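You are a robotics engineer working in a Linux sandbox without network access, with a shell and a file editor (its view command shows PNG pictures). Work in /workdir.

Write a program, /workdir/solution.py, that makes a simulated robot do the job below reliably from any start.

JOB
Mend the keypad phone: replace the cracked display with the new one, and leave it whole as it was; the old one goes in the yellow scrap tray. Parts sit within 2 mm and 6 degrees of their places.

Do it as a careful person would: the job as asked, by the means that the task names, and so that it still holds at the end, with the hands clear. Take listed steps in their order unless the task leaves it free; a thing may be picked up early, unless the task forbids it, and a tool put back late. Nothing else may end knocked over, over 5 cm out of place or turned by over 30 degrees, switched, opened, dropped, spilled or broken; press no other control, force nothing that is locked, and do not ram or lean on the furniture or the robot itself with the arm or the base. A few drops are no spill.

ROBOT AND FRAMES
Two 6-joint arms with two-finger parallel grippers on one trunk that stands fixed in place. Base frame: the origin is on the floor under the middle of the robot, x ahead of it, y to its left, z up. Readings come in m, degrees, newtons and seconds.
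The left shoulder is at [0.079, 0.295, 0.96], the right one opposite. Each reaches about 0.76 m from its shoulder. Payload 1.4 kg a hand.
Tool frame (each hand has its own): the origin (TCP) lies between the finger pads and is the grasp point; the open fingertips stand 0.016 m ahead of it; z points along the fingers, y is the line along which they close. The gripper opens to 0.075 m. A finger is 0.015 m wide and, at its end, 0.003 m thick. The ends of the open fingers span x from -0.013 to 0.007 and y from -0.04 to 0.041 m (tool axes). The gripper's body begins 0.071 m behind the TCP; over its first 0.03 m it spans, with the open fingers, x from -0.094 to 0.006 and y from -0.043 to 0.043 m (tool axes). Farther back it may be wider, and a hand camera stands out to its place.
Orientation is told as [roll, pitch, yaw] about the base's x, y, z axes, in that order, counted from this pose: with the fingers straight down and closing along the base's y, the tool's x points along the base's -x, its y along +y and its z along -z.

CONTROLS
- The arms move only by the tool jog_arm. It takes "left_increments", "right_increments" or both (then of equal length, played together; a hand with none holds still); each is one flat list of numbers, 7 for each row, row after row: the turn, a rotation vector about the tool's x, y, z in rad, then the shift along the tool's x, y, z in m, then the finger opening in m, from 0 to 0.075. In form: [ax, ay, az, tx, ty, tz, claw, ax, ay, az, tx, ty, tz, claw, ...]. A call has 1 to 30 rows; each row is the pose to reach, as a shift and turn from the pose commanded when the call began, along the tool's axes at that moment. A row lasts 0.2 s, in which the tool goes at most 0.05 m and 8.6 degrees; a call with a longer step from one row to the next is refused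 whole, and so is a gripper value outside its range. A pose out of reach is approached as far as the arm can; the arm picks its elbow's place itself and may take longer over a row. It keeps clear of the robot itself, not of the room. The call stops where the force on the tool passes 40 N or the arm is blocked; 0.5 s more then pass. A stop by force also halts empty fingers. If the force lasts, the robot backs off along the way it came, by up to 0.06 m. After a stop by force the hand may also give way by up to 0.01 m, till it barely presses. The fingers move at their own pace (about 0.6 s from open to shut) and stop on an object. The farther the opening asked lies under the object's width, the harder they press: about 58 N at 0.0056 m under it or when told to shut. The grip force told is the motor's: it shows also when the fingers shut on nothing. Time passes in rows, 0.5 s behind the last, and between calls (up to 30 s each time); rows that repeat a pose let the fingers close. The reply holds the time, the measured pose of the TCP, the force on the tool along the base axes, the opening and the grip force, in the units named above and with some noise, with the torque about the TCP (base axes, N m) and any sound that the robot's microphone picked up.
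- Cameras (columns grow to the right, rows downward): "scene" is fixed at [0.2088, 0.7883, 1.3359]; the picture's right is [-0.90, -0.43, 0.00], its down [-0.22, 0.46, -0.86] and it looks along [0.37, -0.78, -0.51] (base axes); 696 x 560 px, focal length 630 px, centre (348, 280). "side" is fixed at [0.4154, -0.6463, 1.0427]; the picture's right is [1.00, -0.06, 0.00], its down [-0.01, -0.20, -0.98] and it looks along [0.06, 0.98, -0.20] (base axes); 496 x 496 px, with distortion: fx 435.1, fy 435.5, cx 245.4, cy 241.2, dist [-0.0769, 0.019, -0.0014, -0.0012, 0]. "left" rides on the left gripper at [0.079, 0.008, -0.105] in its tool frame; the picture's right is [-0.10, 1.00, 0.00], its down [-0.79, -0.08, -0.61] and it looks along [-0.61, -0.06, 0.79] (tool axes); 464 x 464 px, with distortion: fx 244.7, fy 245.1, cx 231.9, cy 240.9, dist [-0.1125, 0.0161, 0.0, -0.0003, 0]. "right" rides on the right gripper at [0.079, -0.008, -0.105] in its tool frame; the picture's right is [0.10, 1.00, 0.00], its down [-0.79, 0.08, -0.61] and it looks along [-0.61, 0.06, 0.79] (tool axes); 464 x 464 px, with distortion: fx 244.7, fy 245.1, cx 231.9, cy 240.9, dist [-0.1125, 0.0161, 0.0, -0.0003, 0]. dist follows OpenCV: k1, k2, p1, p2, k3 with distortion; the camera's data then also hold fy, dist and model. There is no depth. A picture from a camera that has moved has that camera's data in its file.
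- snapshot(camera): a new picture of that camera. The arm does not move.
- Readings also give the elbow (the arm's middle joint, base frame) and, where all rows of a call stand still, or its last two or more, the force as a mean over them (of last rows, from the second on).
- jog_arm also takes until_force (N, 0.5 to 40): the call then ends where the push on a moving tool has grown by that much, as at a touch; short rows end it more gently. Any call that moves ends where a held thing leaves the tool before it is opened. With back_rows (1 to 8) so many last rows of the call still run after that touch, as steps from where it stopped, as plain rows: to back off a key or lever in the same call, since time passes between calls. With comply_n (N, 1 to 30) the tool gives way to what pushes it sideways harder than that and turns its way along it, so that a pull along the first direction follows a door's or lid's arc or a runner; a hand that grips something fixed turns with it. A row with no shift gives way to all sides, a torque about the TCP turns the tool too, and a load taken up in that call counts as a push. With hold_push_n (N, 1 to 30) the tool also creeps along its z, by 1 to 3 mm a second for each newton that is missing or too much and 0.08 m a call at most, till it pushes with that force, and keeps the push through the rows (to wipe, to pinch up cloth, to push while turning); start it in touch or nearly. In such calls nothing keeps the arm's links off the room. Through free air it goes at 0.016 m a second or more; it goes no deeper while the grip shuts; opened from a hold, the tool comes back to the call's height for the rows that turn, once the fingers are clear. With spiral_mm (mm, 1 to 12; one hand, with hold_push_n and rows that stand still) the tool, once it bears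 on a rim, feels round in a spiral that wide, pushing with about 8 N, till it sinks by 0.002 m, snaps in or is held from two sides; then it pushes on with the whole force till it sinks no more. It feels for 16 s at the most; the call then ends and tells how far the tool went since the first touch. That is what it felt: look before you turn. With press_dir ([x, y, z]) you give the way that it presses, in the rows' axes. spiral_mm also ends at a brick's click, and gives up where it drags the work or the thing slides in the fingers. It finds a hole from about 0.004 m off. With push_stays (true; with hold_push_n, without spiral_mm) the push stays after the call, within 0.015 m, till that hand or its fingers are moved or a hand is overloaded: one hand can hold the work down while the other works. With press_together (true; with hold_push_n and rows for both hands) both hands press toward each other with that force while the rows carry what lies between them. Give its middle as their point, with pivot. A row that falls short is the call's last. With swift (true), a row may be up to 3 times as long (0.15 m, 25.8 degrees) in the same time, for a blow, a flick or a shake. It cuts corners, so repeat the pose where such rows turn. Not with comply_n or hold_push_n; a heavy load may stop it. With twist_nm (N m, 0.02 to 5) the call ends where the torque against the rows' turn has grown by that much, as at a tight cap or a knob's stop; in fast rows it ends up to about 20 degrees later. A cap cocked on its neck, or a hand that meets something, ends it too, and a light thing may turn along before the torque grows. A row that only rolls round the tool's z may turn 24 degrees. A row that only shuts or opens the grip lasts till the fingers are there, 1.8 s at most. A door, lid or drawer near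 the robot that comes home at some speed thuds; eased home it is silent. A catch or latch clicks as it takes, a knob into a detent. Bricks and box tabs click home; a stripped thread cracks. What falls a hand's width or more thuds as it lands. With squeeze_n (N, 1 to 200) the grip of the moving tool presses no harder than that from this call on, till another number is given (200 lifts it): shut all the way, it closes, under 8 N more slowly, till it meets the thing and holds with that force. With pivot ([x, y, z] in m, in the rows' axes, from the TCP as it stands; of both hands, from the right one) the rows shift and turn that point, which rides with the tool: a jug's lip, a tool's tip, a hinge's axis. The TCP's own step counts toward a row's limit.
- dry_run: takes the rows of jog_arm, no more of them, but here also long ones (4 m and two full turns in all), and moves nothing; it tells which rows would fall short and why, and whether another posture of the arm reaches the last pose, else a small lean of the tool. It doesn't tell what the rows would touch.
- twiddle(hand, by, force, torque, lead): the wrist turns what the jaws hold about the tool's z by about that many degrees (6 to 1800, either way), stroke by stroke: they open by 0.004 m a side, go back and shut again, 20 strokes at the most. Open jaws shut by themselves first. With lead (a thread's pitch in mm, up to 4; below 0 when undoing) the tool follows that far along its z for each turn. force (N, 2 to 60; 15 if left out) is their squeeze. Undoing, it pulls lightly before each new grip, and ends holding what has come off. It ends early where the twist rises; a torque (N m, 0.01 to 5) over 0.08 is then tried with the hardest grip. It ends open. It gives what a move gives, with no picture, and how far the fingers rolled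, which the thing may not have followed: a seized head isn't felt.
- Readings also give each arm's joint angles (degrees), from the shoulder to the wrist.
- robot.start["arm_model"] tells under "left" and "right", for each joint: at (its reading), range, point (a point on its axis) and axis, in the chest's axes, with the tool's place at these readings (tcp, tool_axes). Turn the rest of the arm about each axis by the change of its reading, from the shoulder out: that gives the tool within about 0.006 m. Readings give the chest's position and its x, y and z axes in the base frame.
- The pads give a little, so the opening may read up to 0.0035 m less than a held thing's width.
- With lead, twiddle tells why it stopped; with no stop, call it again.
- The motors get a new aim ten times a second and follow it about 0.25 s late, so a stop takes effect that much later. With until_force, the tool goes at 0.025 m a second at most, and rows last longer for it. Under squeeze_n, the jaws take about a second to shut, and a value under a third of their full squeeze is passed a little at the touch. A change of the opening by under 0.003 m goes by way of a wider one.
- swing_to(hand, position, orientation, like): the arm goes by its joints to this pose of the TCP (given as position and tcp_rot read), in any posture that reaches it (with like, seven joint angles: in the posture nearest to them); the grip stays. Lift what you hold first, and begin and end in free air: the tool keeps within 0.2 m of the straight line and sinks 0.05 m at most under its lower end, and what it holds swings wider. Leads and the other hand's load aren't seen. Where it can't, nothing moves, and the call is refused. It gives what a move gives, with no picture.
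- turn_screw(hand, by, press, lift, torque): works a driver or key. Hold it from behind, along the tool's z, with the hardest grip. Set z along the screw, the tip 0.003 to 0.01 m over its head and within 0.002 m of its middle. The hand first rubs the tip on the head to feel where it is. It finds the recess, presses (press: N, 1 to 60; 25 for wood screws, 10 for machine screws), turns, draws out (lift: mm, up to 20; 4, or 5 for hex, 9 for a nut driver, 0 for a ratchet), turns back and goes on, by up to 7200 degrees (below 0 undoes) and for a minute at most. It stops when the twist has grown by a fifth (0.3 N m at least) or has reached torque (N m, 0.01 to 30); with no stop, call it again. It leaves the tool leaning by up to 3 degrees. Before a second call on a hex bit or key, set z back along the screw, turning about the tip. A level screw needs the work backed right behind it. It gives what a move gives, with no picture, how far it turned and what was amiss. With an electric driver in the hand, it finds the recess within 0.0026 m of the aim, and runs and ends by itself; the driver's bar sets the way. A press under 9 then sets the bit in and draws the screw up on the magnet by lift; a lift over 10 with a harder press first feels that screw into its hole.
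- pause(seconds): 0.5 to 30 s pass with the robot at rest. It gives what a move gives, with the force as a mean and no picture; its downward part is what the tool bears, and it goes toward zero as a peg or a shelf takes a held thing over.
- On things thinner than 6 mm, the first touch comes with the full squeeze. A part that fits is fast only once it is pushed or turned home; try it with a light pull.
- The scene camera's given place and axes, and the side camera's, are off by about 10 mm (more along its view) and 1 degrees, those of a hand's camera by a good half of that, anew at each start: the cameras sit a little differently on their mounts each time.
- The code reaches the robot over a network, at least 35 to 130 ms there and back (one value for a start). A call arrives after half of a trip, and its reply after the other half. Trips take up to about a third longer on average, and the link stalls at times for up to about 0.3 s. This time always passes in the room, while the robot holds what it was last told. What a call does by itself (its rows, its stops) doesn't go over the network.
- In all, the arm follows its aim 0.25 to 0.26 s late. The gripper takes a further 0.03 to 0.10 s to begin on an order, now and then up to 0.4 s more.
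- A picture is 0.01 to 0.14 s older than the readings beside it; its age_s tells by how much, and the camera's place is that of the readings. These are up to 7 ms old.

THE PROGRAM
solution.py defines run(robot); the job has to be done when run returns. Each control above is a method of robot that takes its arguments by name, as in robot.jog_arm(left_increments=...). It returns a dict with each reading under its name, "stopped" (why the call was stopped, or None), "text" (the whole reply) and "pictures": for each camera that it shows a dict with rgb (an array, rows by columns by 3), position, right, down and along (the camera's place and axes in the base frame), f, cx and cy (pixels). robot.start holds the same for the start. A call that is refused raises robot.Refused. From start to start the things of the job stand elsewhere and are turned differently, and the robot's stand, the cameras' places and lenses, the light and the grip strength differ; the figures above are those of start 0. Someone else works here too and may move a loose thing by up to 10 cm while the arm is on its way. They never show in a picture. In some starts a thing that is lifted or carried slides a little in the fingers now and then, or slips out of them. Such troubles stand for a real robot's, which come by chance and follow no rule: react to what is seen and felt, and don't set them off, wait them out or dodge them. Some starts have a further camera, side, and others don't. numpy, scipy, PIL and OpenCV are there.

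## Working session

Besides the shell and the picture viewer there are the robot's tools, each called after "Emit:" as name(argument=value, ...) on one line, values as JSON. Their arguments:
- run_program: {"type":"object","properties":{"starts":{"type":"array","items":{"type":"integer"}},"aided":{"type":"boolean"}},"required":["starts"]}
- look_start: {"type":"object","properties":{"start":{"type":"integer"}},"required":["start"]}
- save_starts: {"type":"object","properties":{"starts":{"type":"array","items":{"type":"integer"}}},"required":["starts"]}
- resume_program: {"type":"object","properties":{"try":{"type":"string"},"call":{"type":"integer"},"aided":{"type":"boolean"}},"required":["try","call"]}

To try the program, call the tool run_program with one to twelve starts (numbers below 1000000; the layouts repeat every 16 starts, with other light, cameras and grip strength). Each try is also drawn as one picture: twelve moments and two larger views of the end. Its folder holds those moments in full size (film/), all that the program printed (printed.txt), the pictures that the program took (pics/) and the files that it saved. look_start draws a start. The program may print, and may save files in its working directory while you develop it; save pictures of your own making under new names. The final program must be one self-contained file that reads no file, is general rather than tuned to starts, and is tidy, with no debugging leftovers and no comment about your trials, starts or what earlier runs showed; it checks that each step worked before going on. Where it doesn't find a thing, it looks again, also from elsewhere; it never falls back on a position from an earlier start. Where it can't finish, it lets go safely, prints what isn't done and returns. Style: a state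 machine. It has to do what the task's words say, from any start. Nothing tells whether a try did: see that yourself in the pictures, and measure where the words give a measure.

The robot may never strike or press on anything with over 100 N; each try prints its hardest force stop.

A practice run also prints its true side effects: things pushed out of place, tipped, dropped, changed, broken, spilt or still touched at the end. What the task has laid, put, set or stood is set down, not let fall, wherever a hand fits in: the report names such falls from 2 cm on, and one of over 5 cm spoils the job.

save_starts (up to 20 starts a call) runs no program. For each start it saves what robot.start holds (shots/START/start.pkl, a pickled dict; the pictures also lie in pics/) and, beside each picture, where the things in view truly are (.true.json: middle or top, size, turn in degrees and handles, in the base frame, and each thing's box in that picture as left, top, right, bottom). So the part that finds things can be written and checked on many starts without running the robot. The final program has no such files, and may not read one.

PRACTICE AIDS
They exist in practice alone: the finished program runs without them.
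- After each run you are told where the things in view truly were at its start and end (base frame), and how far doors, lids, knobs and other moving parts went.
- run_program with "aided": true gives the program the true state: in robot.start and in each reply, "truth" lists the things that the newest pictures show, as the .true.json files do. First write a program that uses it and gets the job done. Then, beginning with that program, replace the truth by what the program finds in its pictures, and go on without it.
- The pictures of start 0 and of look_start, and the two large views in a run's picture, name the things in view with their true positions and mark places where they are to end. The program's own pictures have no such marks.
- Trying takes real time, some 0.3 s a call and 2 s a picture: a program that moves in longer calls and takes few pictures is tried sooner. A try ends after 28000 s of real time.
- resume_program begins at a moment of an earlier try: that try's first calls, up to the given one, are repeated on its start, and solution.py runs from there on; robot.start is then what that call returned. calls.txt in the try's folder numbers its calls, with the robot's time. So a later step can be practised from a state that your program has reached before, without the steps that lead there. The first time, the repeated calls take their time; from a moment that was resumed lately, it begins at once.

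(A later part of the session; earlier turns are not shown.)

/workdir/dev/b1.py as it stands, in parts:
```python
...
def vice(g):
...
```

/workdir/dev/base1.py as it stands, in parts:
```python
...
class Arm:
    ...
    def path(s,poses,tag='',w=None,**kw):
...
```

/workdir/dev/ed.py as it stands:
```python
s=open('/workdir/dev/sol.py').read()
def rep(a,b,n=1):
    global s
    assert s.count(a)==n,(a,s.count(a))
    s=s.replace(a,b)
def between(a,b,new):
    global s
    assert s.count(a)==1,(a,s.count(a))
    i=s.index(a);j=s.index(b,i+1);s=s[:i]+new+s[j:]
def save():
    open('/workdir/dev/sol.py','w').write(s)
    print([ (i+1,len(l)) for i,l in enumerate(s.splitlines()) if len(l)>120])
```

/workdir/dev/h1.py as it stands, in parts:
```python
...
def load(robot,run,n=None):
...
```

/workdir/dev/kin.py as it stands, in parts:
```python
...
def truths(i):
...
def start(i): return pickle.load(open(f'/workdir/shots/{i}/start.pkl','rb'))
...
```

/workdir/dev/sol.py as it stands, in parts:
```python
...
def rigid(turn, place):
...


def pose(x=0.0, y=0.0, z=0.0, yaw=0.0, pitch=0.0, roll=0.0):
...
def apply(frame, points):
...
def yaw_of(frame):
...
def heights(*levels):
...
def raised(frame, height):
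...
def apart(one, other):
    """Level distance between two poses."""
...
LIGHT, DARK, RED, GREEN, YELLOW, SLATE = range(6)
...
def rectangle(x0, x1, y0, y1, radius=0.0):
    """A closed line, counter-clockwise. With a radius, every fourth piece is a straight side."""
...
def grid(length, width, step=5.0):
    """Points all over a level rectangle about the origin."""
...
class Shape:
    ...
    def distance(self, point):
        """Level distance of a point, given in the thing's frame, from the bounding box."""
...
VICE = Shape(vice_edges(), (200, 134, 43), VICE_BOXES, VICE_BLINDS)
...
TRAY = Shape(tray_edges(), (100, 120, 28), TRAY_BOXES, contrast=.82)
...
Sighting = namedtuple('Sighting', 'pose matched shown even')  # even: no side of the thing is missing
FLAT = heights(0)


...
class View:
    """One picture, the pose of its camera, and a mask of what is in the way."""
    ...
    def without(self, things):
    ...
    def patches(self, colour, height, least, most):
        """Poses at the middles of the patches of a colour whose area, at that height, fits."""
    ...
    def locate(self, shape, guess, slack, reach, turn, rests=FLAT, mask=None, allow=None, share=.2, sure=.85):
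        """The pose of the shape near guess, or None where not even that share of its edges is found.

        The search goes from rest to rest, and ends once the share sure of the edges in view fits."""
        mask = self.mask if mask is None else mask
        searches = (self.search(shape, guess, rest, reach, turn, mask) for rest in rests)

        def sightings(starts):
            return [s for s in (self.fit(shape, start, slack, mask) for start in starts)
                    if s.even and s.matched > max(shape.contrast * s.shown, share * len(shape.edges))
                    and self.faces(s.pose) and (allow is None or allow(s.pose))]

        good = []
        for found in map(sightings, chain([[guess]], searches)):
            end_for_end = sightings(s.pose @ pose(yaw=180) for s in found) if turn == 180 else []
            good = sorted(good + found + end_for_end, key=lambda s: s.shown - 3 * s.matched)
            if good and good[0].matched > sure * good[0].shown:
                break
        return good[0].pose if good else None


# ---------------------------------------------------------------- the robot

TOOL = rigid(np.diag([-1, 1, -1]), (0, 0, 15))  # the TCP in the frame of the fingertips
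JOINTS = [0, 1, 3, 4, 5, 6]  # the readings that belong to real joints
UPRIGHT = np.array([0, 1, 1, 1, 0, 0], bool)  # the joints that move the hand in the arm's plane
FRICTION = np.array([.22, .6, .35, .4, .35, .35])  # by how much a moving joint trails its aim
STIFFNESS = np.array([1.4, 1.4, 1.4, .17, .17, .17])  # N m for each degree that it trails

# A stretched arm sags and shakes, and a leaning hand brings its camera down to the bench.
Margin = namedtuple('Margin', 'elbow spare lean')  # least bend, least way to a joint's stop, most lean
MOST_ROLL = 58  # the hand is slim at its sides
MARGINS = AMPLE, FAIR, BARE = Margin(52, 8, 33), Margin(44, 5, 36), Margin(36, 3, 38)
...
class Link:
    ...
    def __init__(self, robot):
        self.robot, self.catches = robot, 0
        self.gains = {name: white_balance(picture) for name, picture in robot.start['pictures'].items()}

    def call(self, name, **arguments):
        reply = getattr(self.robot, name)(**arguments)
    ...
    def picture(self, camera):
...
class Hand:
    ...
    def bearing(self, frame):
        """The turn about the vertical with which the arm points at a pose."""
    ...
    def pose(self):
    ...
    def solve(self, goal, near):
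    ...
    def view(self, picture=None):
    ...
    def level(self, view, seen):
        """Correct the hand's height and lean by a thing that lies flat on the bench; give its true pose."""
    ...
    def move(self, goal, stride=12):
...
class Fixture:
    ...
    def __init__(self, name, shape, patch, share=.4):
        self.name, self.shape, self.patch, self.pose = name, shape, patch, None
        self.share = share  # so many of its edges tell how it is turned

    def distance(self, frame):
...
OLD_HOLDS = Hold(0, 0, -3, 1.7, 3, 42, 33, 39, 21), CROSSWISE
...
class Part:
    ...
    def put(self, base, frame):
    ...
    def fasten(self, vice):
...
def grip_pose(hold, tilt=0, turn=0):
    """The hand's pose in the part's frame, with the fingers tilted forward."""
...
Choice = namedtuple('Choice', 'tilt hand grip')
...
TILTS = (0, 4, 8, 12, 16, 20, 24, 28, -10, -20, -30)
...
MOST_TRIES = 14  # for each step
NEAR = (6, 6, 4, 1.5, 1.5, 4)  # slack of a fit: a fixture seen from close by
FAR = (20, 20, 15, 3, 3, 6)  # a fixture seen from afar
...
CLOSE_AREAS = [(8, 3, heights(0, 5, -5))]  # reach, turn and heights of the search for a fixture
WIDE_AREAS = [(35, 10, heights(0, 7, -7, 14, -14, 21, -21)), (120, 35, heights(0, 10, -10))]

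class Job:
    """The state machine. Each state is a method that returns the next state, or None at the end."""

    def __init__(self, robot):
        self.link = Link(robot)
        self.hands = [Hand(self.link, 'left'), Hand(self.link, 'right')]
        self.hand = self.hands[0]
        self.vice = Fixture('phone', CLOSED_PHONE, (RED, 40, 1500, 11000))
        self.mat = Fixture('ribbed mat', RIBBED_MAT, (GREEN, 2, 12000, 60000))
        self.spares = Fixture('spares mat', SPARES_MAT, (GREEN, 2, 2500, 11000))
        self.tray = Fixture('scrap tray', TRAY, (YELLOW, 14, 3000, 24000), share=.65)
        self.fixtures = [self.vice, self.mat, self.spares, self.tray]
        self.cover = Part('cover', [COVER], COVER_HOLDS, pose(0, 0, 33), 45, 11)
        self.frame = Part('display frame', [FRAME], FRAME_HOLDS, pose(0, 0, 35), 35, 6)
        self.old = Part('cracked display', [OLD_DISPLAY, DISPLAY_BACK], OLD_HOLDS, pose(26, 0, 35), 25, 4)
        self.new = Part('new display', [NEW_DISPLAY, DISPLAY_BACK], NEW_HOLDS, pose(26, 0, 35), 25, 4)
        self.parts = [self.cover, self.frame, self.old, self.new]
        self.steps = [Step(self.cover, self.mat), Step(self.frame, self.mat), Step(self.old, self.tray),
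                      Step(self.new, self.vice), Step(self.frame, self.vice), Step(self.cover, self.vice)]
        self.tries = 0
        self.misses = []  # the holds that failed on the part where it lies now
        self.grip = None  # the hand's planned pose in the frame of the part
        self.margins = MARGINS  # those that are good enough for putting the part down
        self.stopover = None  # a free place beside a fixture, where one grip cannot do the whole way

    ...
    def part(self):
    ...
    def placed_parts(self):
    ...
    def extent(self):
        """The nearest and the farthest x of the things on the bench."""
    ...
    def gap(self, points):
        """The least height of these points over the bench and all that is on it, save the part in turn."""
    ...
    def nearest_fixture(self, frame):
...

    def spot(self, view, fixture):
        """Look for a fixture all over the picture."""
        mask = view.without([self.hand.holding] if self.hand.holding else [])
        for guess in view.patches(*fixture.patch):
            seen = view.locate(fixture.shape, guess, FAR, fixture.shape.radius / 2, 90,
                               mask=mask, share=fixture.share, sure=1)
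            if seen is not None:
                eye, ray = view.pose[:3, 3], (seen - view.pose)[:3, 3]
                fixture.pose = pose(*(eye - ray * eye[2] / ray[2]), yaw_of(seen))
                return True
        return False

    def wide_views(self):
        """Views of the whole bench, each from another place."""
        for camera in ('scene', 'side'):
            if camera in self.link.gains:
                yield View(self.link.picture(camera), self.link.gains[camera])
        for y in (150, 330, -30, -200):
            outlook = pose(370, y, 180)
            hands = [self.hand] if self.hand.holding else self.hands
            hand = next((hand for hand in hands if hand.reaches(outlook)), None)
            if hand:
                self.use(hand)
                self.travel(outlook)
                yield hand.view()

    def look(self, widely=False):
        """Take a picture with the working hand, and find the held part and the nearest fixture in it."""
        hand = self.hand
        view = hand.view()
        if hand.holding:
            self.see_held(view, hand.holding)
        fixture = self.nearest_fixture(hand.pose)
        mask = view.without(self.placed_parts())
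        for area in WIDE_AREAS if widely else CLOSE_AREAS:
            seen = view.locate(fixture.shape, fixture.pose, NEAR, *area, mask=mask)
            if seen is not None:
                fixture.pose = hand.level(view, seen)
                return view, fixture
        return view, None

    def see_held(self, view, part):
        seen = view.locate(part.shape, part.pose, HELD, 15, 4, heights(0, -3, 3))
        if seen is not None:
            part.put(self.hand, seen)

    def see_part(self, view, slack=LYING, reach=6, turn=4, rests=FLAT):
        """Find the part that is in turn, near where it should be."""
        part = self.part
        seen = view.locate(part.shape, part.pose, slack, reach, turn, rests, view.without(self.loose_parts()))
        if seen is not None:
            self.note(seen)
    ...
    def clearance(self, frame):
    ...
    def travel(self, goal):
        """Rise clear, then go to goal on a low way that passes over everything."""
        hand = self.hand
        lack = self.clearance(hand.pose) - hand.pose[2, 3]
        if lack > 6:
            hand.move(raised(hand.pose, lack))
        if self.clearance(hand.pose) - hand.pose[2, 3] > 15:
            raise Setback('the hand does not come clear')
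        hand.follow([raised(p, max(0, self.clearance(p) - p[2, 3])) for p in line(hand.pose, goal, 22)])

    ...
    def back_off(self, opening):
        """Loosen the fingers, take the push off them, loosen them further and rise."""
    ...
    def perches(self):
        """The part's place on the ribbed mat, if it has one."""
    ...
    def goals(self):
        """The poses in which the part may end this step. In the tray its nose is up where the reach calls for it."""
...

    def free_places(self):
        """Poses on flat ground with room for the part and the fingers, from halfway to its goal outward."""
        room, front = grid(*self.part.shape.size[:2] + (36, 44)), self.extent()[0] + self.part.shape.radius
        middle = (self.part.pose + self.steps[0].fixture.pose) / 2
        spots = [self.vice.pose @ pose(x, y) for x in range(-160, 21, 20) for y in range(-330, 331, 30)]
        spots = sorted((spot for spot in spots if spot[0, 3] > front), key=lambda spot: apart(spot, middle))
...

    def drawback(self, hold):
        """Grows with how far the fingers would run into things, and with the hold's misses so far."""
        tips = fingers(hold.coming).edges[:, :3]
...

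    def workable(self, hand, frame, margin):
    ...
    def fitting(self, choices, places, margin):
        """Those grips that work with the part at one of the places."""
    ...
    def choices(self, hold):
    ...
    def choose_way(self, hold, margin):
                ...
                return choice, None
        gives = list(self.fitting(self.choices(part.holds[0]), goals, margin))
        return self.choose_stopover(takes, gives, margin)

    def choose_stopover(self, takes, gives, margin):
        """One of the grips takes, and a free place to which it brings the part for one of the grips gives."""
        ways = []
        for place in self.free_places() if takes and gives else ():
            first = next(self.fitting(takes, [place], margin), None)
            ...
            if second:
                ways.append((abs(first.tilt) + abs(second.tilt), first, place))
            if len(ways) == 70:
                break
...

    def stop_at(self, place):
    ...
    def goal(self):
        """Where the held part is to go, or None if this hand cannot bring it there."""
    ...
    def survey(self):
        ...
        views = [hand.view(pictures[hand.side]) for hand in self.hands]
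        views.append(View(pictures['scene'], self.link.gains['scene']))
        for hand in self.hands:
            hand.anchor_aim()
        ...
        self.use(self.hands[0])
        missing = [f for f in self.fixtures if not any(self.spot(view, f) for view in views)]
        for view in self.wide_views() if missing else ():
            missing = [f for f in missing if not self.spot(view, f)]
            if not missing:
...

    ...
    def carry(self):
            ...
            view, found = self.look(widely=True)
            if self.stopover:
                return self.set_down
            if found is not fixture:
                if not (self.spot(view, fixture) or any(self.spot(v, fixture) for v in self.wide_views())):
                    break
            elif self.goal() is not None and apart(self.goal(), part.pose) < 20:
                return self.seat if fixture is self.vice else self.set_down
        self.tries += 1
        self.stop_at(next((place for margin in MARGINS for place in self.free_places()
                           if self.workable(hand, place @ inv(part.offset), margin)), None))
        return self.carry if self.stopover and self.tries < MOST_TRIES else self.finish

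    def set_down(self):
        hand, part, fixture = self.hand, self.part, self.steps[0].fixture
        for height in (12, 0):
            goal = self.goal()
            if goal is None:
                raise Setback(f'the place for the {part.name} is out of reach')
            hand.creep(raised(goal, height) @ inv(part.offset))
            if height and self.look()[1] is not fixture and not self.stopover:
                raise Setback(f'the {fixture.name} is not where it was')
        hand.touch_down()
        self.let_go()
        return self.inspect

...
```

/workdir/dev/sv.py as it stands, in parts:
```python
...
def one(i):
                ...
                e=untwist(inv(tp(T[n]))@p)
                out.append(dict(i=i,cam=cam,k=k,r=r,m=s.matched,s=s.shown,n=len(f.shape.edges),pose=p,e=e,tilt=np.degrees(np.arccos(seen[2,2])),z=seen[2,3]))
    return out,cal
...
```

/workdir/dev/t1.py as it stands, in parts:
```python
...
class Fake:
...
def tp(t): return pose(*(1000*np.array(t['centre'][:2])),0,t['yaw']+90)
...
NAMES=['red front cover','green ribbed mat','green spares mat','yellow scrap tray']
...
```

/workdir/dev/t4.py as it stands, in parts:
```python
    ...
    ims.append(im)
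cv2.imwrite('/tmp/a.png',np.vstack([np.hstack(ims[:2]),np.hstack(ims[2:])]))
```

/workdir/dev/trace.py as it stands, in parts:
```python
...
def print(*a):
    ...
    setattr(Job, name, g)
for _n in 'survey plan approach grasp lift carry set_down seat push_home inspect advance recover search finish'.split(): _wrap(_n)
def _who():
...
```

```bash
cd /workdir && cat > dev/part.sh <<'EOF'
#!/bin/bash
# part.sh RUN from-pattern to-pattern
sed -n "/$2/,/$3/p" runs/$1/say.txt | grep -v "swing\|VICE reach 8 OK\|MAT reach 8 OK\|TRAY reach 8 OK\|reach 6 OK\|back_off.grip\|withdraw\|reach 15 OK" | sed -e 's/grip \[.*rise/rise/' -e 's/  */ /g' -e 's/\[ /[/g' -e 's/ \]/]/g' -e 's/ lag \[[^]]*\]//' | cut -c1-125
EOF
chmod +x dev/part.sh; dev/part.sh 038_start121 "== carry cracked" "== advance cracked" | head -75; echo; dev/part.sh 038_start112 "== carry cracked" "== inspect cracked" | head -28
```

```text
== carry cracked display
88 l carry.travel t 136.6 [428.3 33.4 50.2 -0.1 -9. -51.6] err [2.7 1. 2.2] F [1.2, 0.1, 1.3] w 33.0 el 69
 held [-1.2 0.2 2.5 0.1 -6.9 -0.1]
 89 SPARES_MAT reach 35 OK 88/88 x4 d [10. 11.3 3. 0.1 -0. -0.] 0.3
== set_down cracked display
90 l set_down.creep t 140.9 [437. 41.7 15.6 -0. -6.7 -51.7] err [-2.8 -1.5 1.1] F [-4.2, 2.7, 0.9] w 33.0 el 66
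 held [-0.7 0.1 2.1 0.3 -7.5 -0.1]
92 l set_down.creep t 143.6 [438.7 42.8 2.2 -0. -7.1 -51.3] err [-2.5 -1.3 0.1] F [-2.8, 1.3, 0.9] w 33.0 el 67
93 l touch_down.press t 144.8 [439.3 42.1 -0.4 0.1 -7.4 -51.4] F [0.1, 0.1, 3.9] w 33.0 el 67
94 l touch_down.press t 145.5 [439. 41.9 -0.6 0.1 -7.4 -51.4] F [0.0, -0.2, 4.5] w 33.0 el 67
95 l relax.press t 147.1 [439.4 42. 0.1 0.1 -7.5 -51.4] F [0.4, -0.6, -0.1] w 33.0 el 67
99 l back_off.move t 153.2 [437.4 44.2 44.6 0. -6.7 -51.4] err [-3. -0.3 -3.4] F [-0.1, 0.7, -1.4] w 53.0 el 64
== inspect cracked display
 100 SPARES_MAT reach 35 OK 87/88 x1 d [-5.1 -7.3 0.6 -0.1 -0. -1.9] 0.0
 100 OLD_DISPLAY reach 20 OK 118/118 x4 d [-1.4 10. -0.5 -0.1 -0.9 2.] 0.1
 hand in part [-3.1 0.1 46.2 0.4 -5.7 -0.2] rise -2.9 lean [0.2 -2.4 0.]
== plan cracked display
 hold 0 [np.float64(0.7), np.float64(3.0)] left [0. 0. 2.2 0. -4. 0.] stop ('spares mat', array([50.6, 60.6, 0. , 0. , 0. , -
== approach cracked display
102 l approach.travel t 171.2 [439.5 42.1 57.9 -0.2 -5. -51.] err [-0.2 -0.2 1.9] F [-3.1, 1.8, 0.8] w 42.3 el 56
 103 SPARES_MAT reach 35 OK 88/88 x1 d [-0.6 -0.7 -0.1 0.1 -0.1 -0.2] 0.0
 103 OLD_DISPLAY reach 25 OK 118/118 x1 d [-0.1 0. -0.3 -0.1 0.1 0.3] 0.0
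 hand in part [0. 0.9 60.6 0.1 -4. 0.1] rise -3.0 lean [0.1 -2.3 0.]
== grasp cracked display
104 l grasp.creep t 175.1 [439.3 41.6 12.3 -0.2 -5. -50.9] err [0.4 0.2 0.9] F [2.2, -1.6, -0.2] w 42.3 el 61
 hand in part [0. 0.9 14.9 0.2 -4.2 0.2] rise -3.0 lean [0.1 -2.5 0.]
106 l grasp.creep t 177.4 [439.5 41.5 1.4 -0.3 -5.1 -50.8] err [0.5 0.5 0.3] F [-2.7, 1.8, 1.1] w 42.3 el 61
 hand in part [-0.1 0.8 4.3 0.4 -4. 0.3] rise -2.9 lean [0. -2.4 0.]
108 l grasp.nudge t 178.4 [439.5 42.2 -0.1 -0.4 -4.8 -50.8] F [-2.6, 2.1, 0.4] w 42.3 el 61
109 l grasp.grip t 179.8 [440.8 41.2 -0.7 -0.3 -5.1 -50.9] F [2.2, -2.7, 3.1] w 32.9 el 61
 hand in part [1. 0.1 2. 0.3 -4.2 -0.3] rise -3.2 lean [-0. -2.3 0.]
== lift cracked display
111 l lift.move t 182.1 [438.4 43.3 19.1 -0.4 -4.6 -50.9] err [-2.3 -0.7 -3.9] F [2.2, -1.8, -1.8] w 32.9 el 60
== carry cracked display
112 l travel.move t 183.2 [436.1 45.1 44.9 -0.6 -4.2 -50.9] err [-2.8 -0.7 -3.1] F [3.0, -1.8, -2.4] w 32.9 el 58
== Setback: the hand does not come clear.
== recover cracked display
113 l still_holds.grip t 184.2 [436.2 45.1 44.7 -0.6 -4.2 -50.9] F [0.4, -0.1, -1.5] w 32.9 el 58
== carry cracked display
114 l travel.move t 185.2 [434. 45.8 60.3 -0.7 -3.7 -50.9] err [-1.9 -1.3 -2.7] F [-3.8, 3.5, -1.2] w 32.9 el 57
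115 l carry.travel t 185.9 [428.1 34.8 47.6 0.2 -4.6 -51.5] err [1.1 1. -0.4] F [5.3, -3.4, 0.5] w 32.9 el 60
 held [1.4 0.1 1.4 0.4 -3.9 -0.3]
 116 SPARES_MAT reach 35 OK 88/88 x1 d [0.2 0.1 0.2 -0.3 -0.2 -0.2] 0.0
== set_down cracked display
117 l set_down.creep t 190.1 [427.9 34.8 13.8 0.2 -4.2 -51.4] err [0.5 0.5 0.3] F [-1.5, 0.9, 1.2] w 32.9 el 62
 held [1.2 0. 1.7 0.3 -4.4 -0.3]
119 l set_down.creep t 192.6 [428.4 34.9 3.6 0.5 -4.6 -51.5] err [0.6 0.7 1.8] F [-1.3, 1.4, 2.1] w 32.9 el 63
120 l touch_down.press t 193.6 [428.3 34.9 3.2 0.5 -4.6 -51.5] F [-1.0, 0.4, 4.6] w 32.9 el 64
121 l relax.press t 195.1 [428.2 35.4 4.1 0.5 -4.5 -51.4] F [-3.2, 2.0, 0.1] w 32.9 el 64
125 l back_off.move t 200.6 [426.5 37. 45.3 0.4 -4.2 -51.4] err [-2.2 -0.3 -2.7] F [-1.7, 1.3, -2.1] w 52.9 el 61
== inspect cracked display
 126 SPARES_MAT reach 35 OK 86/86 x1 d [0.3 0.9 0.7 -0. -0. 0.1] 0.0
 126 OLD_DISPLAY reach 20 OK 118/118 x1 d [-0.7 -0.4 -2.5 -3.8 -0.6 0.8] 0.0
 hand in part [-0.6 -3.1 44.8 4.1 -3.3 -1.4] rise -3.2 lean [0.5 -2.4 -0.]
== plan cracked display
 hold 0 [0.0, 2.0] left [0. 0. 2.2 0. -4. 0.] stop ('spares mat', array([62.7, -1.8, -0. , 0. , 0. , 79.5]))
== approach cracked display
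128 l approach.travel t 218.4 [426.2 38.3 55.8 -4. -4.4 -49.9] err [-1.4 -0.4 -0.2] F [-2.7, 3.0, -0.7] w 41.4 el 58
 129 SPARES_MAT reach 35 OK 86/86 x1 d [-0.1 0.1 -0. 0.1 0. 0.1] 0.0
 129 OLD_DISPLAY reach 25 OK 118/118 x1 d [0. 0. -0.3 -1.9 -0. -0.5] 0.0
 hand in part [-1.2 -5.1 55.9 1.6 -3.6 0.3] rise -3.3 lean [0.4 -2.4 -0.]
== grasp cracked display
130 l grasp.creep t 222.3 [428.6 37.6 15.4 -5.3 -4.9 -50.1] err [1. -0.3 1.7] F [0.5, -0.4, 0.7] w 41.4 el 60
 hand in part [0.7 0.2 16.2 1.6 -4. 0.2] rise -3.3 lean [0.2 -2.3 0.]
132 l grasp.creep t 224.8 [429.6 35.8 5. -6.7 -5.6 -50.2] err [3. 0.4 2.2] F [-1.3, 0.6, 2.1] w 41.4 el 61
 hand in part [2.3 0.8 5.6 0.8 -4.7 -0.1] rise -3.5 lean [0.1 -2.2 0.]
134 l grasp.nudge t 225.8 [429. 35.7 2.5 -6.8 -5.3 -50.2] F [-1.7, 1.6, 0.9] w 41.4 el 61
135 l grasp.nudge t 226.8 [429.4 35.3 2.5 -6.8 -5.5 -50.2] F [1.6, -1.1, 1.2] w 41.4 el 61
136 l grasp.nudge t 227.7 [429.6 35.3 1.4 -6.8 -5.5 -50.2] F [0.5, -0.2, 0.3] w 41.4 el 61
137 l grasp.grip t 229.5 [430.2 35.5 1.3 -6.7 -5.3 -50.2] F [0.6, -0.7, 1.6] w 21.2 el 60
141 l back_off.move t 235.1 [428. 36.7 45.2 -6.9 -4.7 -50.3] err [-2.3 -1. -2.8] F [0.0, -0.3, -1.3] w 56.4 el 57
== plan cracked display
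 hold 1 [np.float64(2.9), 2.0] left [0. 0. 1.5 0. 0. 90.] stop None
== ALT
== approach cracked display

== carry cracked display
86 l carry.travel t 128.7 [535.3 -43. 47.6 0. -32.3 -35.7] err [-1. -1.4 -0.4] F [-5.7, 4.5, 1.6] w 32.9 el 61
 held [2.8 0.1 1.1 0.7 -15.9 0.9]
 87 TRAY reach 35 OK 64/71 x7 d [44.9 11.6 3.1 -0. 0.8 0.2] 0.2
88 l carry.travel t 130.8 [581.7 -26.4 48.4 0.4 -35.8 -31.] err [-2.1 1.3 0.4] F [-6.4, 4.5, 0.5] w 32.9 el 50
 held [1.7 0. 2.1 0.4 -15.6 0.3]
 89 TRAY reach 35 OK 74/75 x4 d [2.7 4.9 -3.2 0.6 -1.3 0.6] 0.1
== set_down cracked display
90 l set_down.creep t 135.5 [581.8 -22.8 26.8 0.2 -35.3 -31.2] err [-1.1 0.1 0.1] F [-0.9, 0.3, 1.3] w 32.9 el 54
 held [1.5 0. 2.3 0.1 -16. 0.2]
== Setback: the place for the cracked display is out of reach.
== recover cracked display
92 l still_holds.grip t 136.7 [581.7 -22.8 26.4 -0. -35. -31.1] F [-1.5, -0.6, 0.7] w 32.9 el 54
== carry cracked display
== carry cracked display
93 l travel.move t 138.1 [577.9 -20. 38.7 0. -33.7 -31.1] err [-4.7 0.5 -9.3] F [-1.8, 1.7, -1.8] w 32.9 el 52
94 l carry.travel t 140.3 [488.8 26.9 44.5 0.2 -15.7 -3.8] err [-1.8 1.5 -3.5] F [4.5, -2.1, -0.8] w 32.9 el 61
 held [1.1 0.1 2.6 -0.3 -15.5 -0.1]
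 95 TRAY reach 35 OK 49/49 x1 d [-2.3 -5.2 -2.8 -0.9 1.3 -0.5] 0.0
== set_down cracked display
96 l set_down.creep t 144.3 [490.1 21.9 14.4 -0.1 -15.7 -4.2] err [0.2 0.2 -0.2] F [-3.9, 2.4, 0.4] w 32.9 el 61
 held [1.3 0. 2.5 -0.1 -15.9 0.1]
98 l set_down.creep t 146.6 [489.2 21.5 7.9 -0.1 -15.9 -4.2] err [-0.5 0.6 5.4] F [-4.1, 2.6, 4.6] w 32.9 el 62
99 l touch_down.press t 148.0 [489. 21.8 7.6 -0.2 -15.9 -4.2] F [0.8, -0.1, 5.2] w 32.9 el 62
100 l relax.press t 150.0 [490.1 22. 9.8 -0.3 -15.9 -4.1] F [4.4, -3.1, -1.1] w 32.9 el 61
104 l back_off.move t 155.3 [488.1 23.4 44. 0. -15.5 -4.2] err [-2.1 1.3 -4.] F [2.4, -0.5, -1.8] w 53.6 el 59
== inspect cracked display
== carry cracked display
```

```bash
cd /workdir && sed -n '/== seat new/,/== search/p' runs/038_start112/say.txt | head -40 | sed -e 's/grip \[.*rise/rise/' -e 's/  */ /g' -e 's/\[ /[/g' -e 's/ \]/]/g' | cut -c1-170; grep -c . runs/038_start112/calls.txt; grep -l "passed its limit" runs/03[0-8]*/say.txt
```

```text
== seat new display
153 l seat.creep t 234.1 [567.3 200.8 42.8 -0. -15.6 -3.6] err [0.5 0.2 -0.4] lag [2.5 -0.3 6.3] F [4.4, -1.7, 1.8] w 32.8 el 58
 154 NEW_DISPLAY reach 15 OK 83/83 x1 d [0. -0. -0.2 0.2 0.5 0.] 0.1
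 held [0.2 -0. 4.4 -0.1 -16. 0.1]
 154 VICE reach 8 OK 152/153 x1 d [-0.8 -0.6 -0.2 0. 0.2 -0.1] 0.1
 seat error [0.9 0.8 3.3 -0. 0.3 0.1]
== push_home new display
 seat error [0.9 0.8 3.3 -0. 0.3 0.1]
 !! 155 jog_arm ['heard: snap'] None
155 l push_home.press t 237.9 [565.1 200.4 40.1 -0.1 -15.4 -3.6] lag [15.4 -3.4 21.1] F [-1.8, 0.2, 4.5] w 32.8 el 58
 !! 156 jog_arm [] stopped in row 1 (left hand): the force on the tool passed its limit at 40 N (the readings are from after the stop); the commanded pose is now the meas
157 swing [560.1 200.3 790.7] [0.7 -14.6 -3.8] -> [559.9 200.4 790.7] [0.7, -14.6, -3.8] 239.5
157 l back_off.grip t 239.5 [563.7 200.3 37.1 -0.2 -14.9 -3.6] lag [-0.2 0.1 0.] F [0.4, 0.4, 0.1] w 46.6 el 58
== Setback: the arm stopped: stopped in row 1 (left hand): the force on the tool passed its limit at 40 N (the readings are from after the stop); the commanded pose is no
== recover new display
158 l back_off.grip t 240.5 [563.7 200.4 37.1 -0.2 -14.9 -3.6] lag [-0.2 0.2 0.] F [0.2, 0.0, 0.3] w 43.7 el 58
159 swing [559.9 200.5 790.7] [0.7 -14.6 -3.8] -> [559.9 200.5 790.6] [0.7, -14.6, -3.8] 241.2
160 l back_off.grip t 242.4 [563.7 200.4 37. -0.2 -14.9 -3.6] lag [0. -0. -0.1] F [0.4, -0.3, -0.3] w 57.9 el 58
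161 l back_off.move t 244.2 [561.4 201.2 57.4 -0.1 -14.1 -3.7] err [-2.3 0.7 -5.6] lag [-3.9 1.2 -12.3] F [0.5, 0.1, -2.5] w 57.9 el 55
== search new display
219
runs/038_start112/say.txt
```

```bash
cd /workdir && sed -i 's/z=seen\[2,3\]))/z=seen[2,3],seen=seen,eye=eye,true=tp(T[n])))/' dev/sv.py && cp dev/sol.py dev/sol_v6.py && export OMP_NUM_THREADS=1 OPENBLAS_NUM_THREADS=1; time python3 dev/sv.py
cat > dev/sv3.py <<'EOF'
import pickle,numpy as np
from numpy.linalg import norm
np.set_printoptions(precision=0,suppress=True,linewidth=200)
D=pickle.load(open('/tmp/sv.pkl','rb'))
SH=(.4,.4,.7,.65)
A=[c for o,_ in D.values() for c in o if c['m']>SH[c['k']]*c['n']]
def est(c,how):
    eye,s=c['eye'],c['seen'][:3,3];ray=s-eye
    if how=='ray':return c['pose'][:2,3]
    if how=='fit':return s[:2]
    if how=='dist':return eye[:2]+ray[:2]/norm(ray[:2])*np.sqrt(max(norm(ray)**2-eye[2]**2,0))
    if how=='mid':return (c['pose'][:2,3]+s[:2])/2
for k,n in enumerate(('phone','ribbed','spares','tray')):
    print(n)
    for cam in('left','right','scene','side'):
        g=[c for c in A if c['k']==k and c['cam']==cam]
        if g:print('  ',cam.ljust(5),len(g),*[f"{h} {np.percentile([norm(est(c,h)-c['true'][:2,3]) for c in g],[50,95,100])}" for h in('ray','fit','mid','dist')])
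    for h in('ray','fit','mid'):
      o=[]
      for cams in(('left','right','scene'),('left','right','scene','side')):
        for f in(np.mean,np.median):
            E=[]
            for i in D:
                g=[c for c in A if c['k']==k and c['i']==i and c['cam'] in cams]
                if g:E.append(norm(f([est(c,h) for c in g],0)-g[0]['true'][:2,3]))
            o.append(f"{len(cams)}{f.__name__} {len(E)} {np.percentile(E,[50,95,100])}")
      print('    ',h,*o)
EOF
python3 dev/sv3.py
```

```text
phone
   left  86 ray [16. 30. 52.] fit [14. 25. 37.] mid [15. 27. 44.] dist [10. 21. 22.]
   right 36 ray [11. 24. 34.] fit [10. 16. 21.] mid [11. 20. 25.] dist [ 8. 17. 17.]
   scene 96 ray [17. 34. 52.] fit [13. 27. 32.] mid [15. 29. 36.] dist [17. 39. 51.]
   side  89 ray [15. 36. 54.] fit [11. 29. 41.] mid [12. 30. 47.] dist [ 9. 30. 42.]
     ray 3mean 96 [ 9. 26. 42.] 3median 96 [10. 27. 42.] 4mean 96 [ 8. 20. 27.] 4median 96 [10. 24. 30.]
     fit 3mean 96 [ 8. 22. 31.] 3median 96 [ 8. 23. 31.] 4mean 96 [ 6. 14. 24.] 4median 96 [ 7. 14. 24.]
     mid 3mean 96 [ 8. 24. 36.] 3median 96 [ 9. 25. 36.] 4mean 96 [ 6. 16. 25.] 4median 96 [ 8. 18. 25.]
ribbed
   left  92 ray [18. 27. 29.] fit [15. 26. 29.] mid [17. 27. 29.] dist [13. 28. 31.]
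   right 50 ray [21. 52. 59.] fit [13. 36. 41.] mid [17. 44. 48.] dist [16. 36. 38.]
   scene 58 ray [20. 40. 78.] fit [15. 34. 42.] mid [19. 34. 46.] dist [20. 45. 79.]
   side  52 ray [12. 37. 67.] fit [10. 37. 41.] mid [10. 36. 54.] dist [10. 38. 40.]
     ray 3mean 96 [12. 27. 44.] 3median 96 [12. 28. 44.] 4mean 96 [10. 28. 51.] 4median 96 [10. 27. 51.]
     fit 3mean 96 [10. 21. 34.] 3median 96 [10. 22. 34.] 4mean 96 [ 9. 21. 34.] 4median 96 [10. 21. 34.]
     mid 3mean 96 [11. 25. 31.] 3median 96 [11. 25. 31.] 4mean 96 [10. 24. 40.] 4median 96 [10. 24. 40.]
spares
   left  92 ray [19. 47. 70.] fit [16. 32. 42.] mid [17. 39. 56.] dist [14. 22. 24.]
   right 96 ray [ 9. 18. 20.] fit [ 8. 15. 17.] mid [ 8. 17. 18.] dist [ 6. 27. 65.]
   scene 91 ray [16. 34. 49.] fit [15. 30. 38.] mid [15. 32. 39.] dist [18. 40. 64.]
   side  82 ray [14. 31. 47.] fit [12. 28. 41.] mid [11. 29. 43.] dist [14. 28. 40.]
     ray 3mean 96 [ 8. 18. 28.] 3median 96 [10. 17. 26.] 4mean 96 [ 7. 15. 22.] 4median 96 [ 7. 16. 20.]
     fit 3mean 96 [ 7. 14. 19.] 3median 96 [ 8. 17. 22.] 4mean 96 [ 6. 11. 17.] 4median 96 [ 6. 14. 18.]
     mid 3mean 96 [ 8. 15. 23.] 3median 96 [ 8. 17. 24.] 4mean 96 [ 6. 12. 20.] 4median 96 [ 7. 15. 17.]
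tray
   left  22 ray [29. 43. 51.] fit [29. 54. 70.] mid [29. 45. 60.] dist [30. 69. 83.]
   right 92 ray [14. 32. 34.] fit [11. 26. 42.] mid [13. 29. 33.] dist [11. 24. 54.]
   scene 88 ray [16. 36. 52.] fit [18. 39. 49.] mid [17. 34. 50.] dist [33. 65. 87.]
   side  93 ray [15. 33. 43.] fit [30. 48. 64.] mid [16. 39. 54.] dist [36. 54. 69.]
     ray 3mean 96 [10. 24. 28.] 3median 96 [12. 25. 31.] 4mean 96 [ 9. 20. 27.] 4median 96 [ 9. 23. 29.]
     fit 3mean 96 [10. 24. 40.] 3median 96 [11. 24. 40.] 4mean 96 [14. 30. 35.] 4median 96 [14. 30. 37.]
     mid 3mean 96 [10. 22. 31.] 3median 96 [10. 24. 31.] 4mean 96 [ 9. 22. 30.] 4median 96 [10. 23. 32.]
real	5m55.391s
user	11m31.425s
sys	0m3.877s
```

```bash
cd /workdir && cat > /tmp/e.py <<'EOF'
import sys;sys.path.insert(0,'dev')
from ed import *
between("    def spot(self, view, fixture):","    def wide_views(self):",'''    def spot(self, views, fixture):
        """Look for a fixture all over these pictures, and take the mean of the places where it shows."""
        held = [self.hand.holding] if self.hand.holding else []
        found = [seen for seen in (view.spot(fixture, view.without(held)) for view in views) if seen is not None]
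        if found:
            fixture.pose = pose(*np.mean(found, 0)[:2, 3], 0, yaw_of(found[0]))
        return bool(found)

''')
rep("""        return good[0].pose if good else None

""",'''        return good[0].pose if good else None

    def spot(self, fixture, mask):
        """The pose of a fixture anywhere in the picture. Its size tells its distance, and so does the bench."""
        for guess in self.patches(*fixture.patch):
            seen = self.locate(fixture.shape, guess, FAR, fixture.shape.radius / 2, 90,
                               mask=mask, share=fixture.share, sure=1)
            if seen is not None:
                ray = (seen - self.pose)[:3, 3]
                return pose(*(seen[:3, 3] - ray * seen[2, 3] / ray[2] / 2), yaw_of(seen))
        return None

''')
# constants up to the vision section
s0=s[s.index("NEAR = (6, 6, 4"):s.index("\n\nclass Job:")]
rep(s0,"")
rep("FLAT = heights(0)\n","FLAT = heights(0)\n"+s0)
rep("""        views.append(View(pictures['scene'], self.link.gains['scene']))
""","""        views += [View(pictures[name], self.link.gains[name]) for name in self.link.fixed_cameras]
""")
rep("""        for camera in ('scene', 'side'):
            if camera in self.link.gains:
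                yield View(self.link.picture(camera), self.link.gains[camera])
""","""        for camera in self.link.fixed_cameras:
            yield View(self.link.picture(camera), self.link.gains[camera])
""")
rep("""robot.start['pictures'].items()}
""","""robot.start['pictures'].items()}
        self.fixed_cameras = [name for name in ('scene', 'side') if name in self.gains]
""")
rep("if not any(self.spot(view, f) for view in views)]","if not self.spot(views, f)]")
rep("if not self.spot(view, f)]","if not self.spot([view], f)]")
rep("(GREEN, 2, 2500, 11000))","(GREEN, 2, 2500, 11000), share=.7)")
rep("# so many of its edges tell how it is turned","# so many of its edges tell it from its like, and how it is turned")
between("        fixture = self.nearest_fixture(hand.pose)\n        mask","    def see_held(",'''        fixture = self.nearest_fixture(hand.pose)
        mask = view.without(self.placed_parts())
        for area in WIDE_AREAS if widely else CLOSE_AREAS:
            seen = view.locate(fixture.shape, fixture.pose, NEAR, *area, mask=mask)
            if seen is not None:
                fixture.pose = hand.level(view, seen)
                return view, fixture
        return view, None

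    def see_neighbours(self, view, known):
        """Find the other fixtures that lie close to the hand."""
        mask = view.without(self.placed_parts())
        for fixture in self.fixtures:
            if fixture is not known and fixture.distance(self.hand.pose) < 80:
                seen = view.locate(fixture.shape, fixture.pose, NEAR, *WIDE_AREAS[0], mask=mask, share=.35)
                if seen is not None:
                    fixture.pose = pose(*seen[:2, 3], 0, yaw_of(seen))

''')
rep("""        lack = self.clearance(hand.pose) - hand.pose[2, 3]
        if lack > 6:
            hand.move(raised(hand.pose, lack))
        if self.clearance(hand.pose) - hand.pose[2, 3] > 15:
""","""        clearance = self.clearance(hand.pose)
        if hand.pose[2, 3] < clearance - 6:
            hand.move(raised(hand.pose, clearance - hand.pose[2, 3]))
        if hand.pose[2, 3] < clearance - 15:
""")
between("    def free_places(self):","    def drawback(self",'''    def has_room(self, place, spare=0):
        """Whether the bench is bare there for the part and the fingers, with so much to spare on each side."""
        return self.gap(apply(place, grid(*self.part.shape.size[:2] + (16, 34) + 2 * spare))) > -1

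    def free_places(self):
        """Poses among the things on the bench where the part may rest, from halfway to its goal outward."""
        front = self.extent()[0] + self.part.shape.radius
        middle = (self.part.pose + self.steps[0].fixture.pose) / 2
        spots = [self.vice.pose @ pose(x, y) for x in range(-160, 21, 20) for y in range(-330, 331, 20)]
        spots = sorted((spot for spot in spots if spot[0, 3] > front), key=lambda spot: apart(spot, middle))
        places = (spot @ pose(yaw=yaw) for spot in spots for yaw in (0, -30, 30, -60, 60, -90, 90))
        return chain(self.perches(), (place for place in places if self.has_room(place, 5)))

''')
rep("""        gives = list(self.fitting(self.choices(part.holds[0]), goals, margin))
        return self.choose_stopover(takes, gives, margin)
""","""        return self.choose_stopover(takes, margin)
""")
rep('''    def choose_stopover(self, takes, gives, margin):
        """One of the grips takes, and a free place to which it brings the part for one of the grips gives."""
        ways = []
''','''    def choose_stopover(self, takes, margin):
        """The best of these grips, and a free place to which it brings the part for another grip to go on."""
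        gives, ways = list(self.fitting(self.choices(self.part.holds[0]), self.goals(), margin)), []
''')
between("            if self.stopover:\n                return self.set_down","    def set_down(self):",'''            if self.stopover:
                self.see_neighbours(view, found)
                if self.goal() is None or not (self.goal()[2, 3] > 5 or self.has_room(self.goal())):
                    break
                return self.set_down
            if found is not fixture:
                if not any(self.spot([view], fixture) for view in chain([view], self.wide_views())):
                    break
            elif self.goal() is not None and apart(self.goal(), part.pose) < 20:
                return self.seat if fixture is self.vice else self.set_down
        return self.divert

    def divert(self):
        """Choose a stopover for the held part, since its way is barred."""
        self.tries += 1
        held = [Choice(0, self.hand, inv(self.part.offset))]
        for margin in MARGINS if self.tries < MOST_TRIES else ():
            way = self.choose_stopover(held, margin)
            if way:
                self.stop_at(way[1])
                return self.carry
        return self.finish

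''')
save()
EOF
python3 /tmp/e.py && sed -i "s/carry set_down/carry divert set_down/" dev/trace.py && cd dev && time python3 t3.py 0 4 5 9
```

```text
[]
0 [540. 200.] [548. 462.] [448. -20.] [586. -29.] l24 l20 l24>[ 420. -130.]-30 r0/28 l16 l20 l24 19.6
4 [490.  50.] [434. 280.] [ 405. -107.] [ 525. -112.] l12 l16 l16>[350. -20.]0 r0/8 l24 l16 l12 15.6
5 [490. 100.] [548. 363.] [391. -59.] [ 594. -131.] l20 l16 l24>[490. -50.]-60 r0/24 l12 l16 l20 39.8
9 [490. 150.] [429. 339.] [360.   6.] [574. -79.] l0 l4 l8>[450.   0.]-30 r0T/24 l8 l4 l0 22.4
real	1m48.624s
user	1m48.341s
sys	0m0.436s
```

```bash
cd /workdir && grep -h " hold [01] " runs/0{2[5-9],3[0-8]}*/say.txt | sed -e 's/.*hold \([01]\) .*\] \(left\|right\) \[\(.*\)\] stop.*/\1 \2 \3/' | awk '{y=$8; if (y<0) y=-y; print $1,$2,int(y+.5)}' | sort | uniq -c; cat > dev/lay.py <<'EOF'
"""offline: free places for the cracked display and which tilt each hand needs there"""
from t1 import *
ims=[]
for i in map(int,sys.argv[1:]):
    J=Job(Fake(i));T=truths(i)
    for f,n in zip(J.fixtures,NAMES):f.pose=tp(T[n])
    for p in(J.cover,J.frame,J.old):p.fasten(J.vice)
    J.new.put(J.spares,J.spares.pose@pose(z=14));J.steps=J.steps[2:]
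    im=np.full((640,640,3),255,np.uint8);px=lambda p:(int((250-p[1])*1.3),int((700-p[0])*1.3))
    for f in J.fixtures:
        for b in f.shape.boxes:
            c=apply(f.pose,[(x,y,0) for x,y in rectangle(*b[0],*b[1])]);cv2.polylines(im,[np.array([px(p) for p in c])],True,(0,0,0),1)
    seen=set()
    for p in J.free_places():
        k=tuple(p[:2,3].round())
        if k in seen or abs(k[1])>200: continue
        seen.add(k);t=[]
        for h in J.hands:
            t.append(next((tl for tl in TILTS[:8] if J.workable(h,rigid(h.bearing(p),p[:3,3])@grip_pose(OLD_HOLDS[0],tl),AMPLE)),99))
        cv2.putText(im,f'{t[0]//4 if t[0]<99 else "-"}{t[1]//4 if t[1]<99 else "-"}',(px(k)[0]-8,px(k)[1]+4),0,.38,(200,0,0))
    cv2.putText(im,str(i),(10,30),0,1,(0,0,255));ims.append(im[:540])
cv2.imwrite('/tmp/a.png',np.vstack([np.hstack(ims[:2]),np.hstack(ims[2:])]))
EOF
python3 dev/lay.py 0 4 5 9
```

```text
    591 0 left 0
     13 0 left 180
     36 0 right 0
     29 1 left 0
      9 1 left 180
      7 1 left 90
      4 1 right 90
```

View /tmp/a.png

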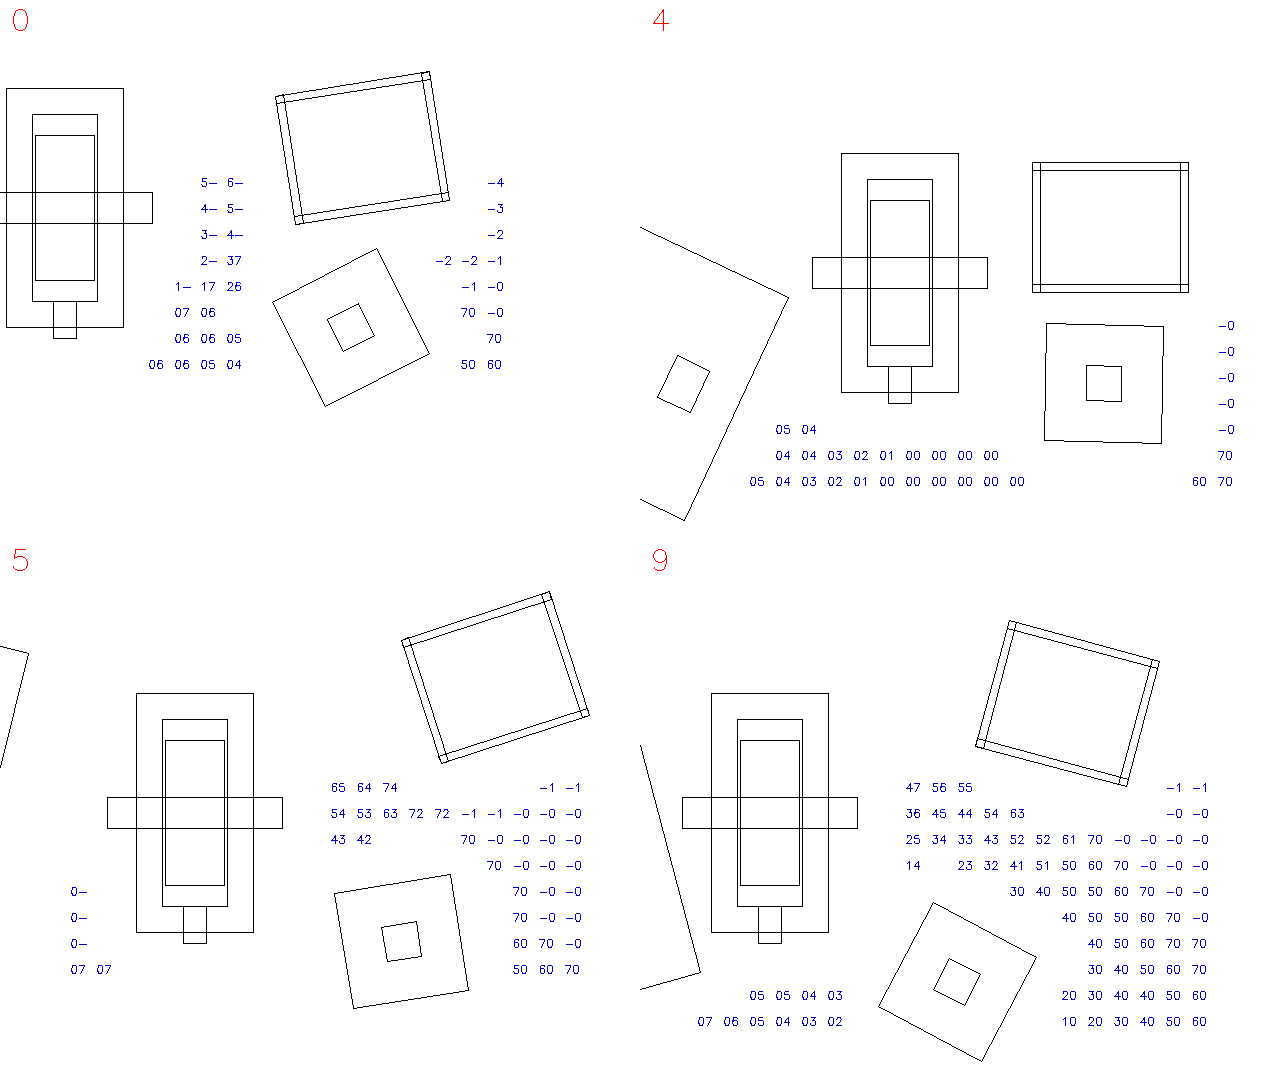

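```bash
cd /workdir && cat > /tmp/e.py <<'EOF'
import sys;sys.path.insert(0,'dev')
from ed import *
between("    def has_room(self","    def free_places(self",'''    def has_room(self, place, spare=0):
        """Whether the part and the fingertips would rest on bare bench, with nothing higher than a mat near by."""
        size = self.part.shape.size[:2] + 2 * spare
        return all(self.gap(apply(place, grid(*size + extra))) > -top for extra, top in (((0, 14), 1), ((26, 34), 3)))

''')
rep("self.has_room(place, 5)","self.has_room(place, 4)")
rep("ways.append((abs(first.tilt) + abs(second.tilt), first, place))","ways.append((np.hypot(first.tilt, second.tilt), first, place))")
save()
EOF
python3 /tmp/e.py && python3 dev/lay.py 0 4 5 9; cd dev && time python3 t3.py 0 4 5 9
```

```text
[]
0 [540. 200.] [548. 462.] [448. -20.] [586. -29.] l24 l20 l16>[420.  50.]-60 r0/28 l16 l20 l24 49.8
4 [490.  50.] [434. 280.] [ 405. -107.] [ 525. -112.] l12 l16 l16>[370. -20.]30 r0/8 l24 l16 l12 24.7
5 [490. 100.] [548. 363.] [391. -59.] [ 594. -131.] l20 l16 l12>[370.  30.]30 r0/24 l12 l16 l20 65.4
9 [490. 150.] [429. 339.] [360.   6.] [574. -79.] l0 l4 l8>[450.  20.]-30 r0T/24 l8 l4 l0 37.6
real	3m18.454s
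user	3m14.509s
sys	0m0.678s
```

View /tmp/a.png

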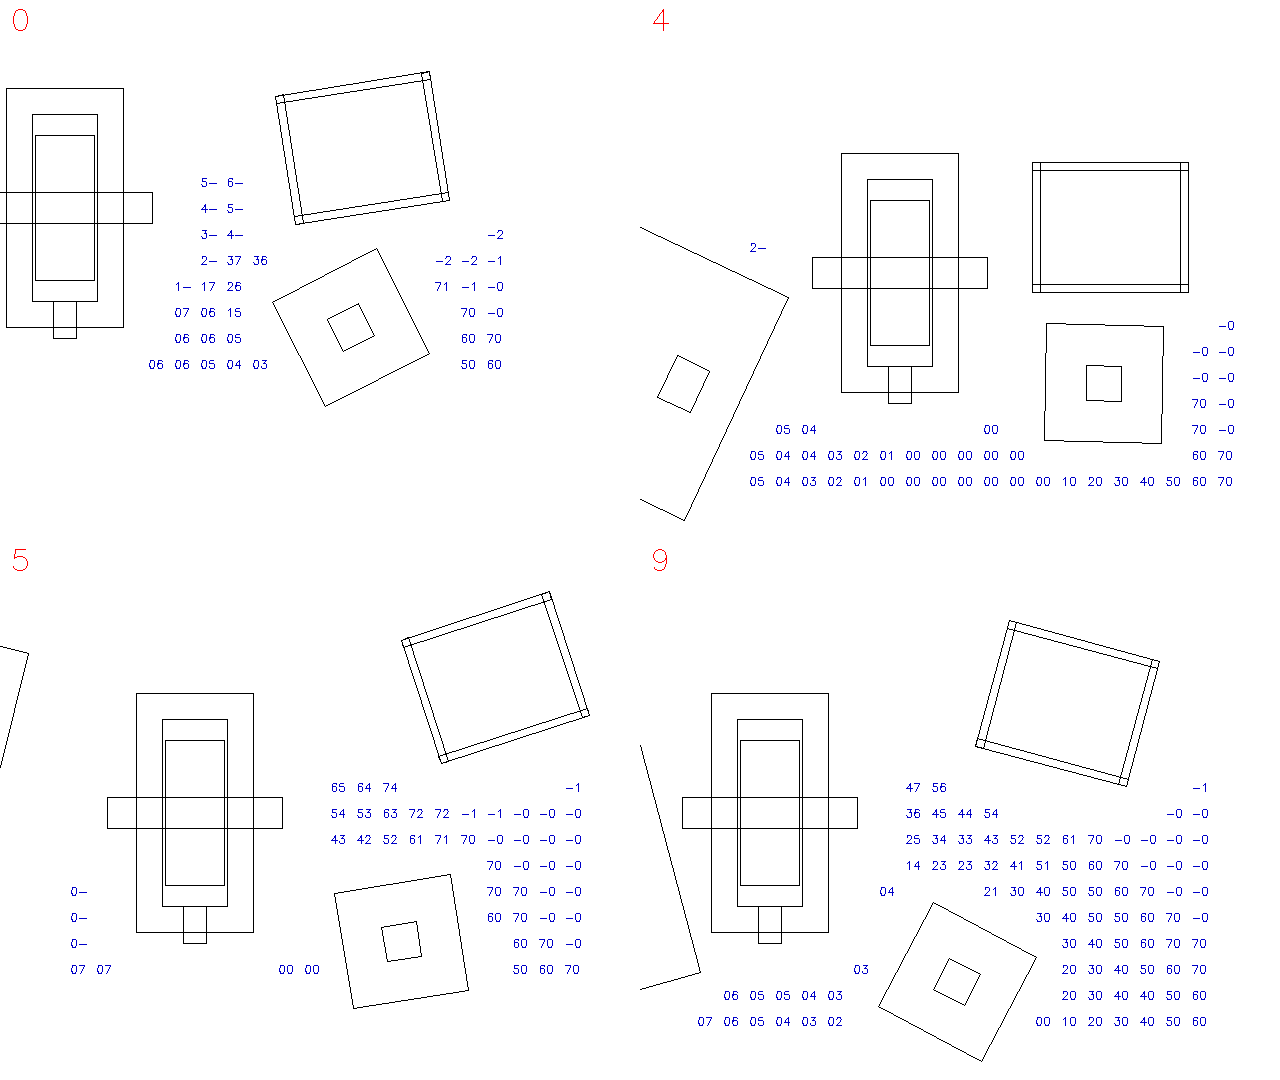

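```bash
cd /workdir/dev && python3 -c "
from t1 import *
J=Job(Fake(9))
for h in J.hands: print(h.arm.limits, h.arm.zero)
h=J.hands[1]
for y in range(-180,181,30):
    q=h.solve(pose(450,20,2,y),h.arm.zero); print(y,q)
"
```

```text
[[-148.  -88.    2.  -88.    2. -118.]
 [ 173.  118.  175.   88.  178.  118.]] [17.4 15.3 89.8 75.3 89.8 17.4]
[[-148.  -88.    2.  -88.    2. -118.]
 [ 173.  118.  175.   88.  178.  118.]] [43.  14.5 90.7 74.8 90.3 42.9]
-180 None
-150 None
-120 None
-90 None
-60 [34.4 64.7 56.5 58.8 90.  94.4]
-30 [34.9 73.1 39.8 67.2 90.  64.9]
0 None
30 None
60 None
90 [ 43.   81.6  22.5  75.9  90.  -47. ]
120 [ 44.2  69.5  46.9  63.6  90.  -75.8]
150 [  44.2   62.2   61.5   56.3   90.  -105.8]
180 None
```

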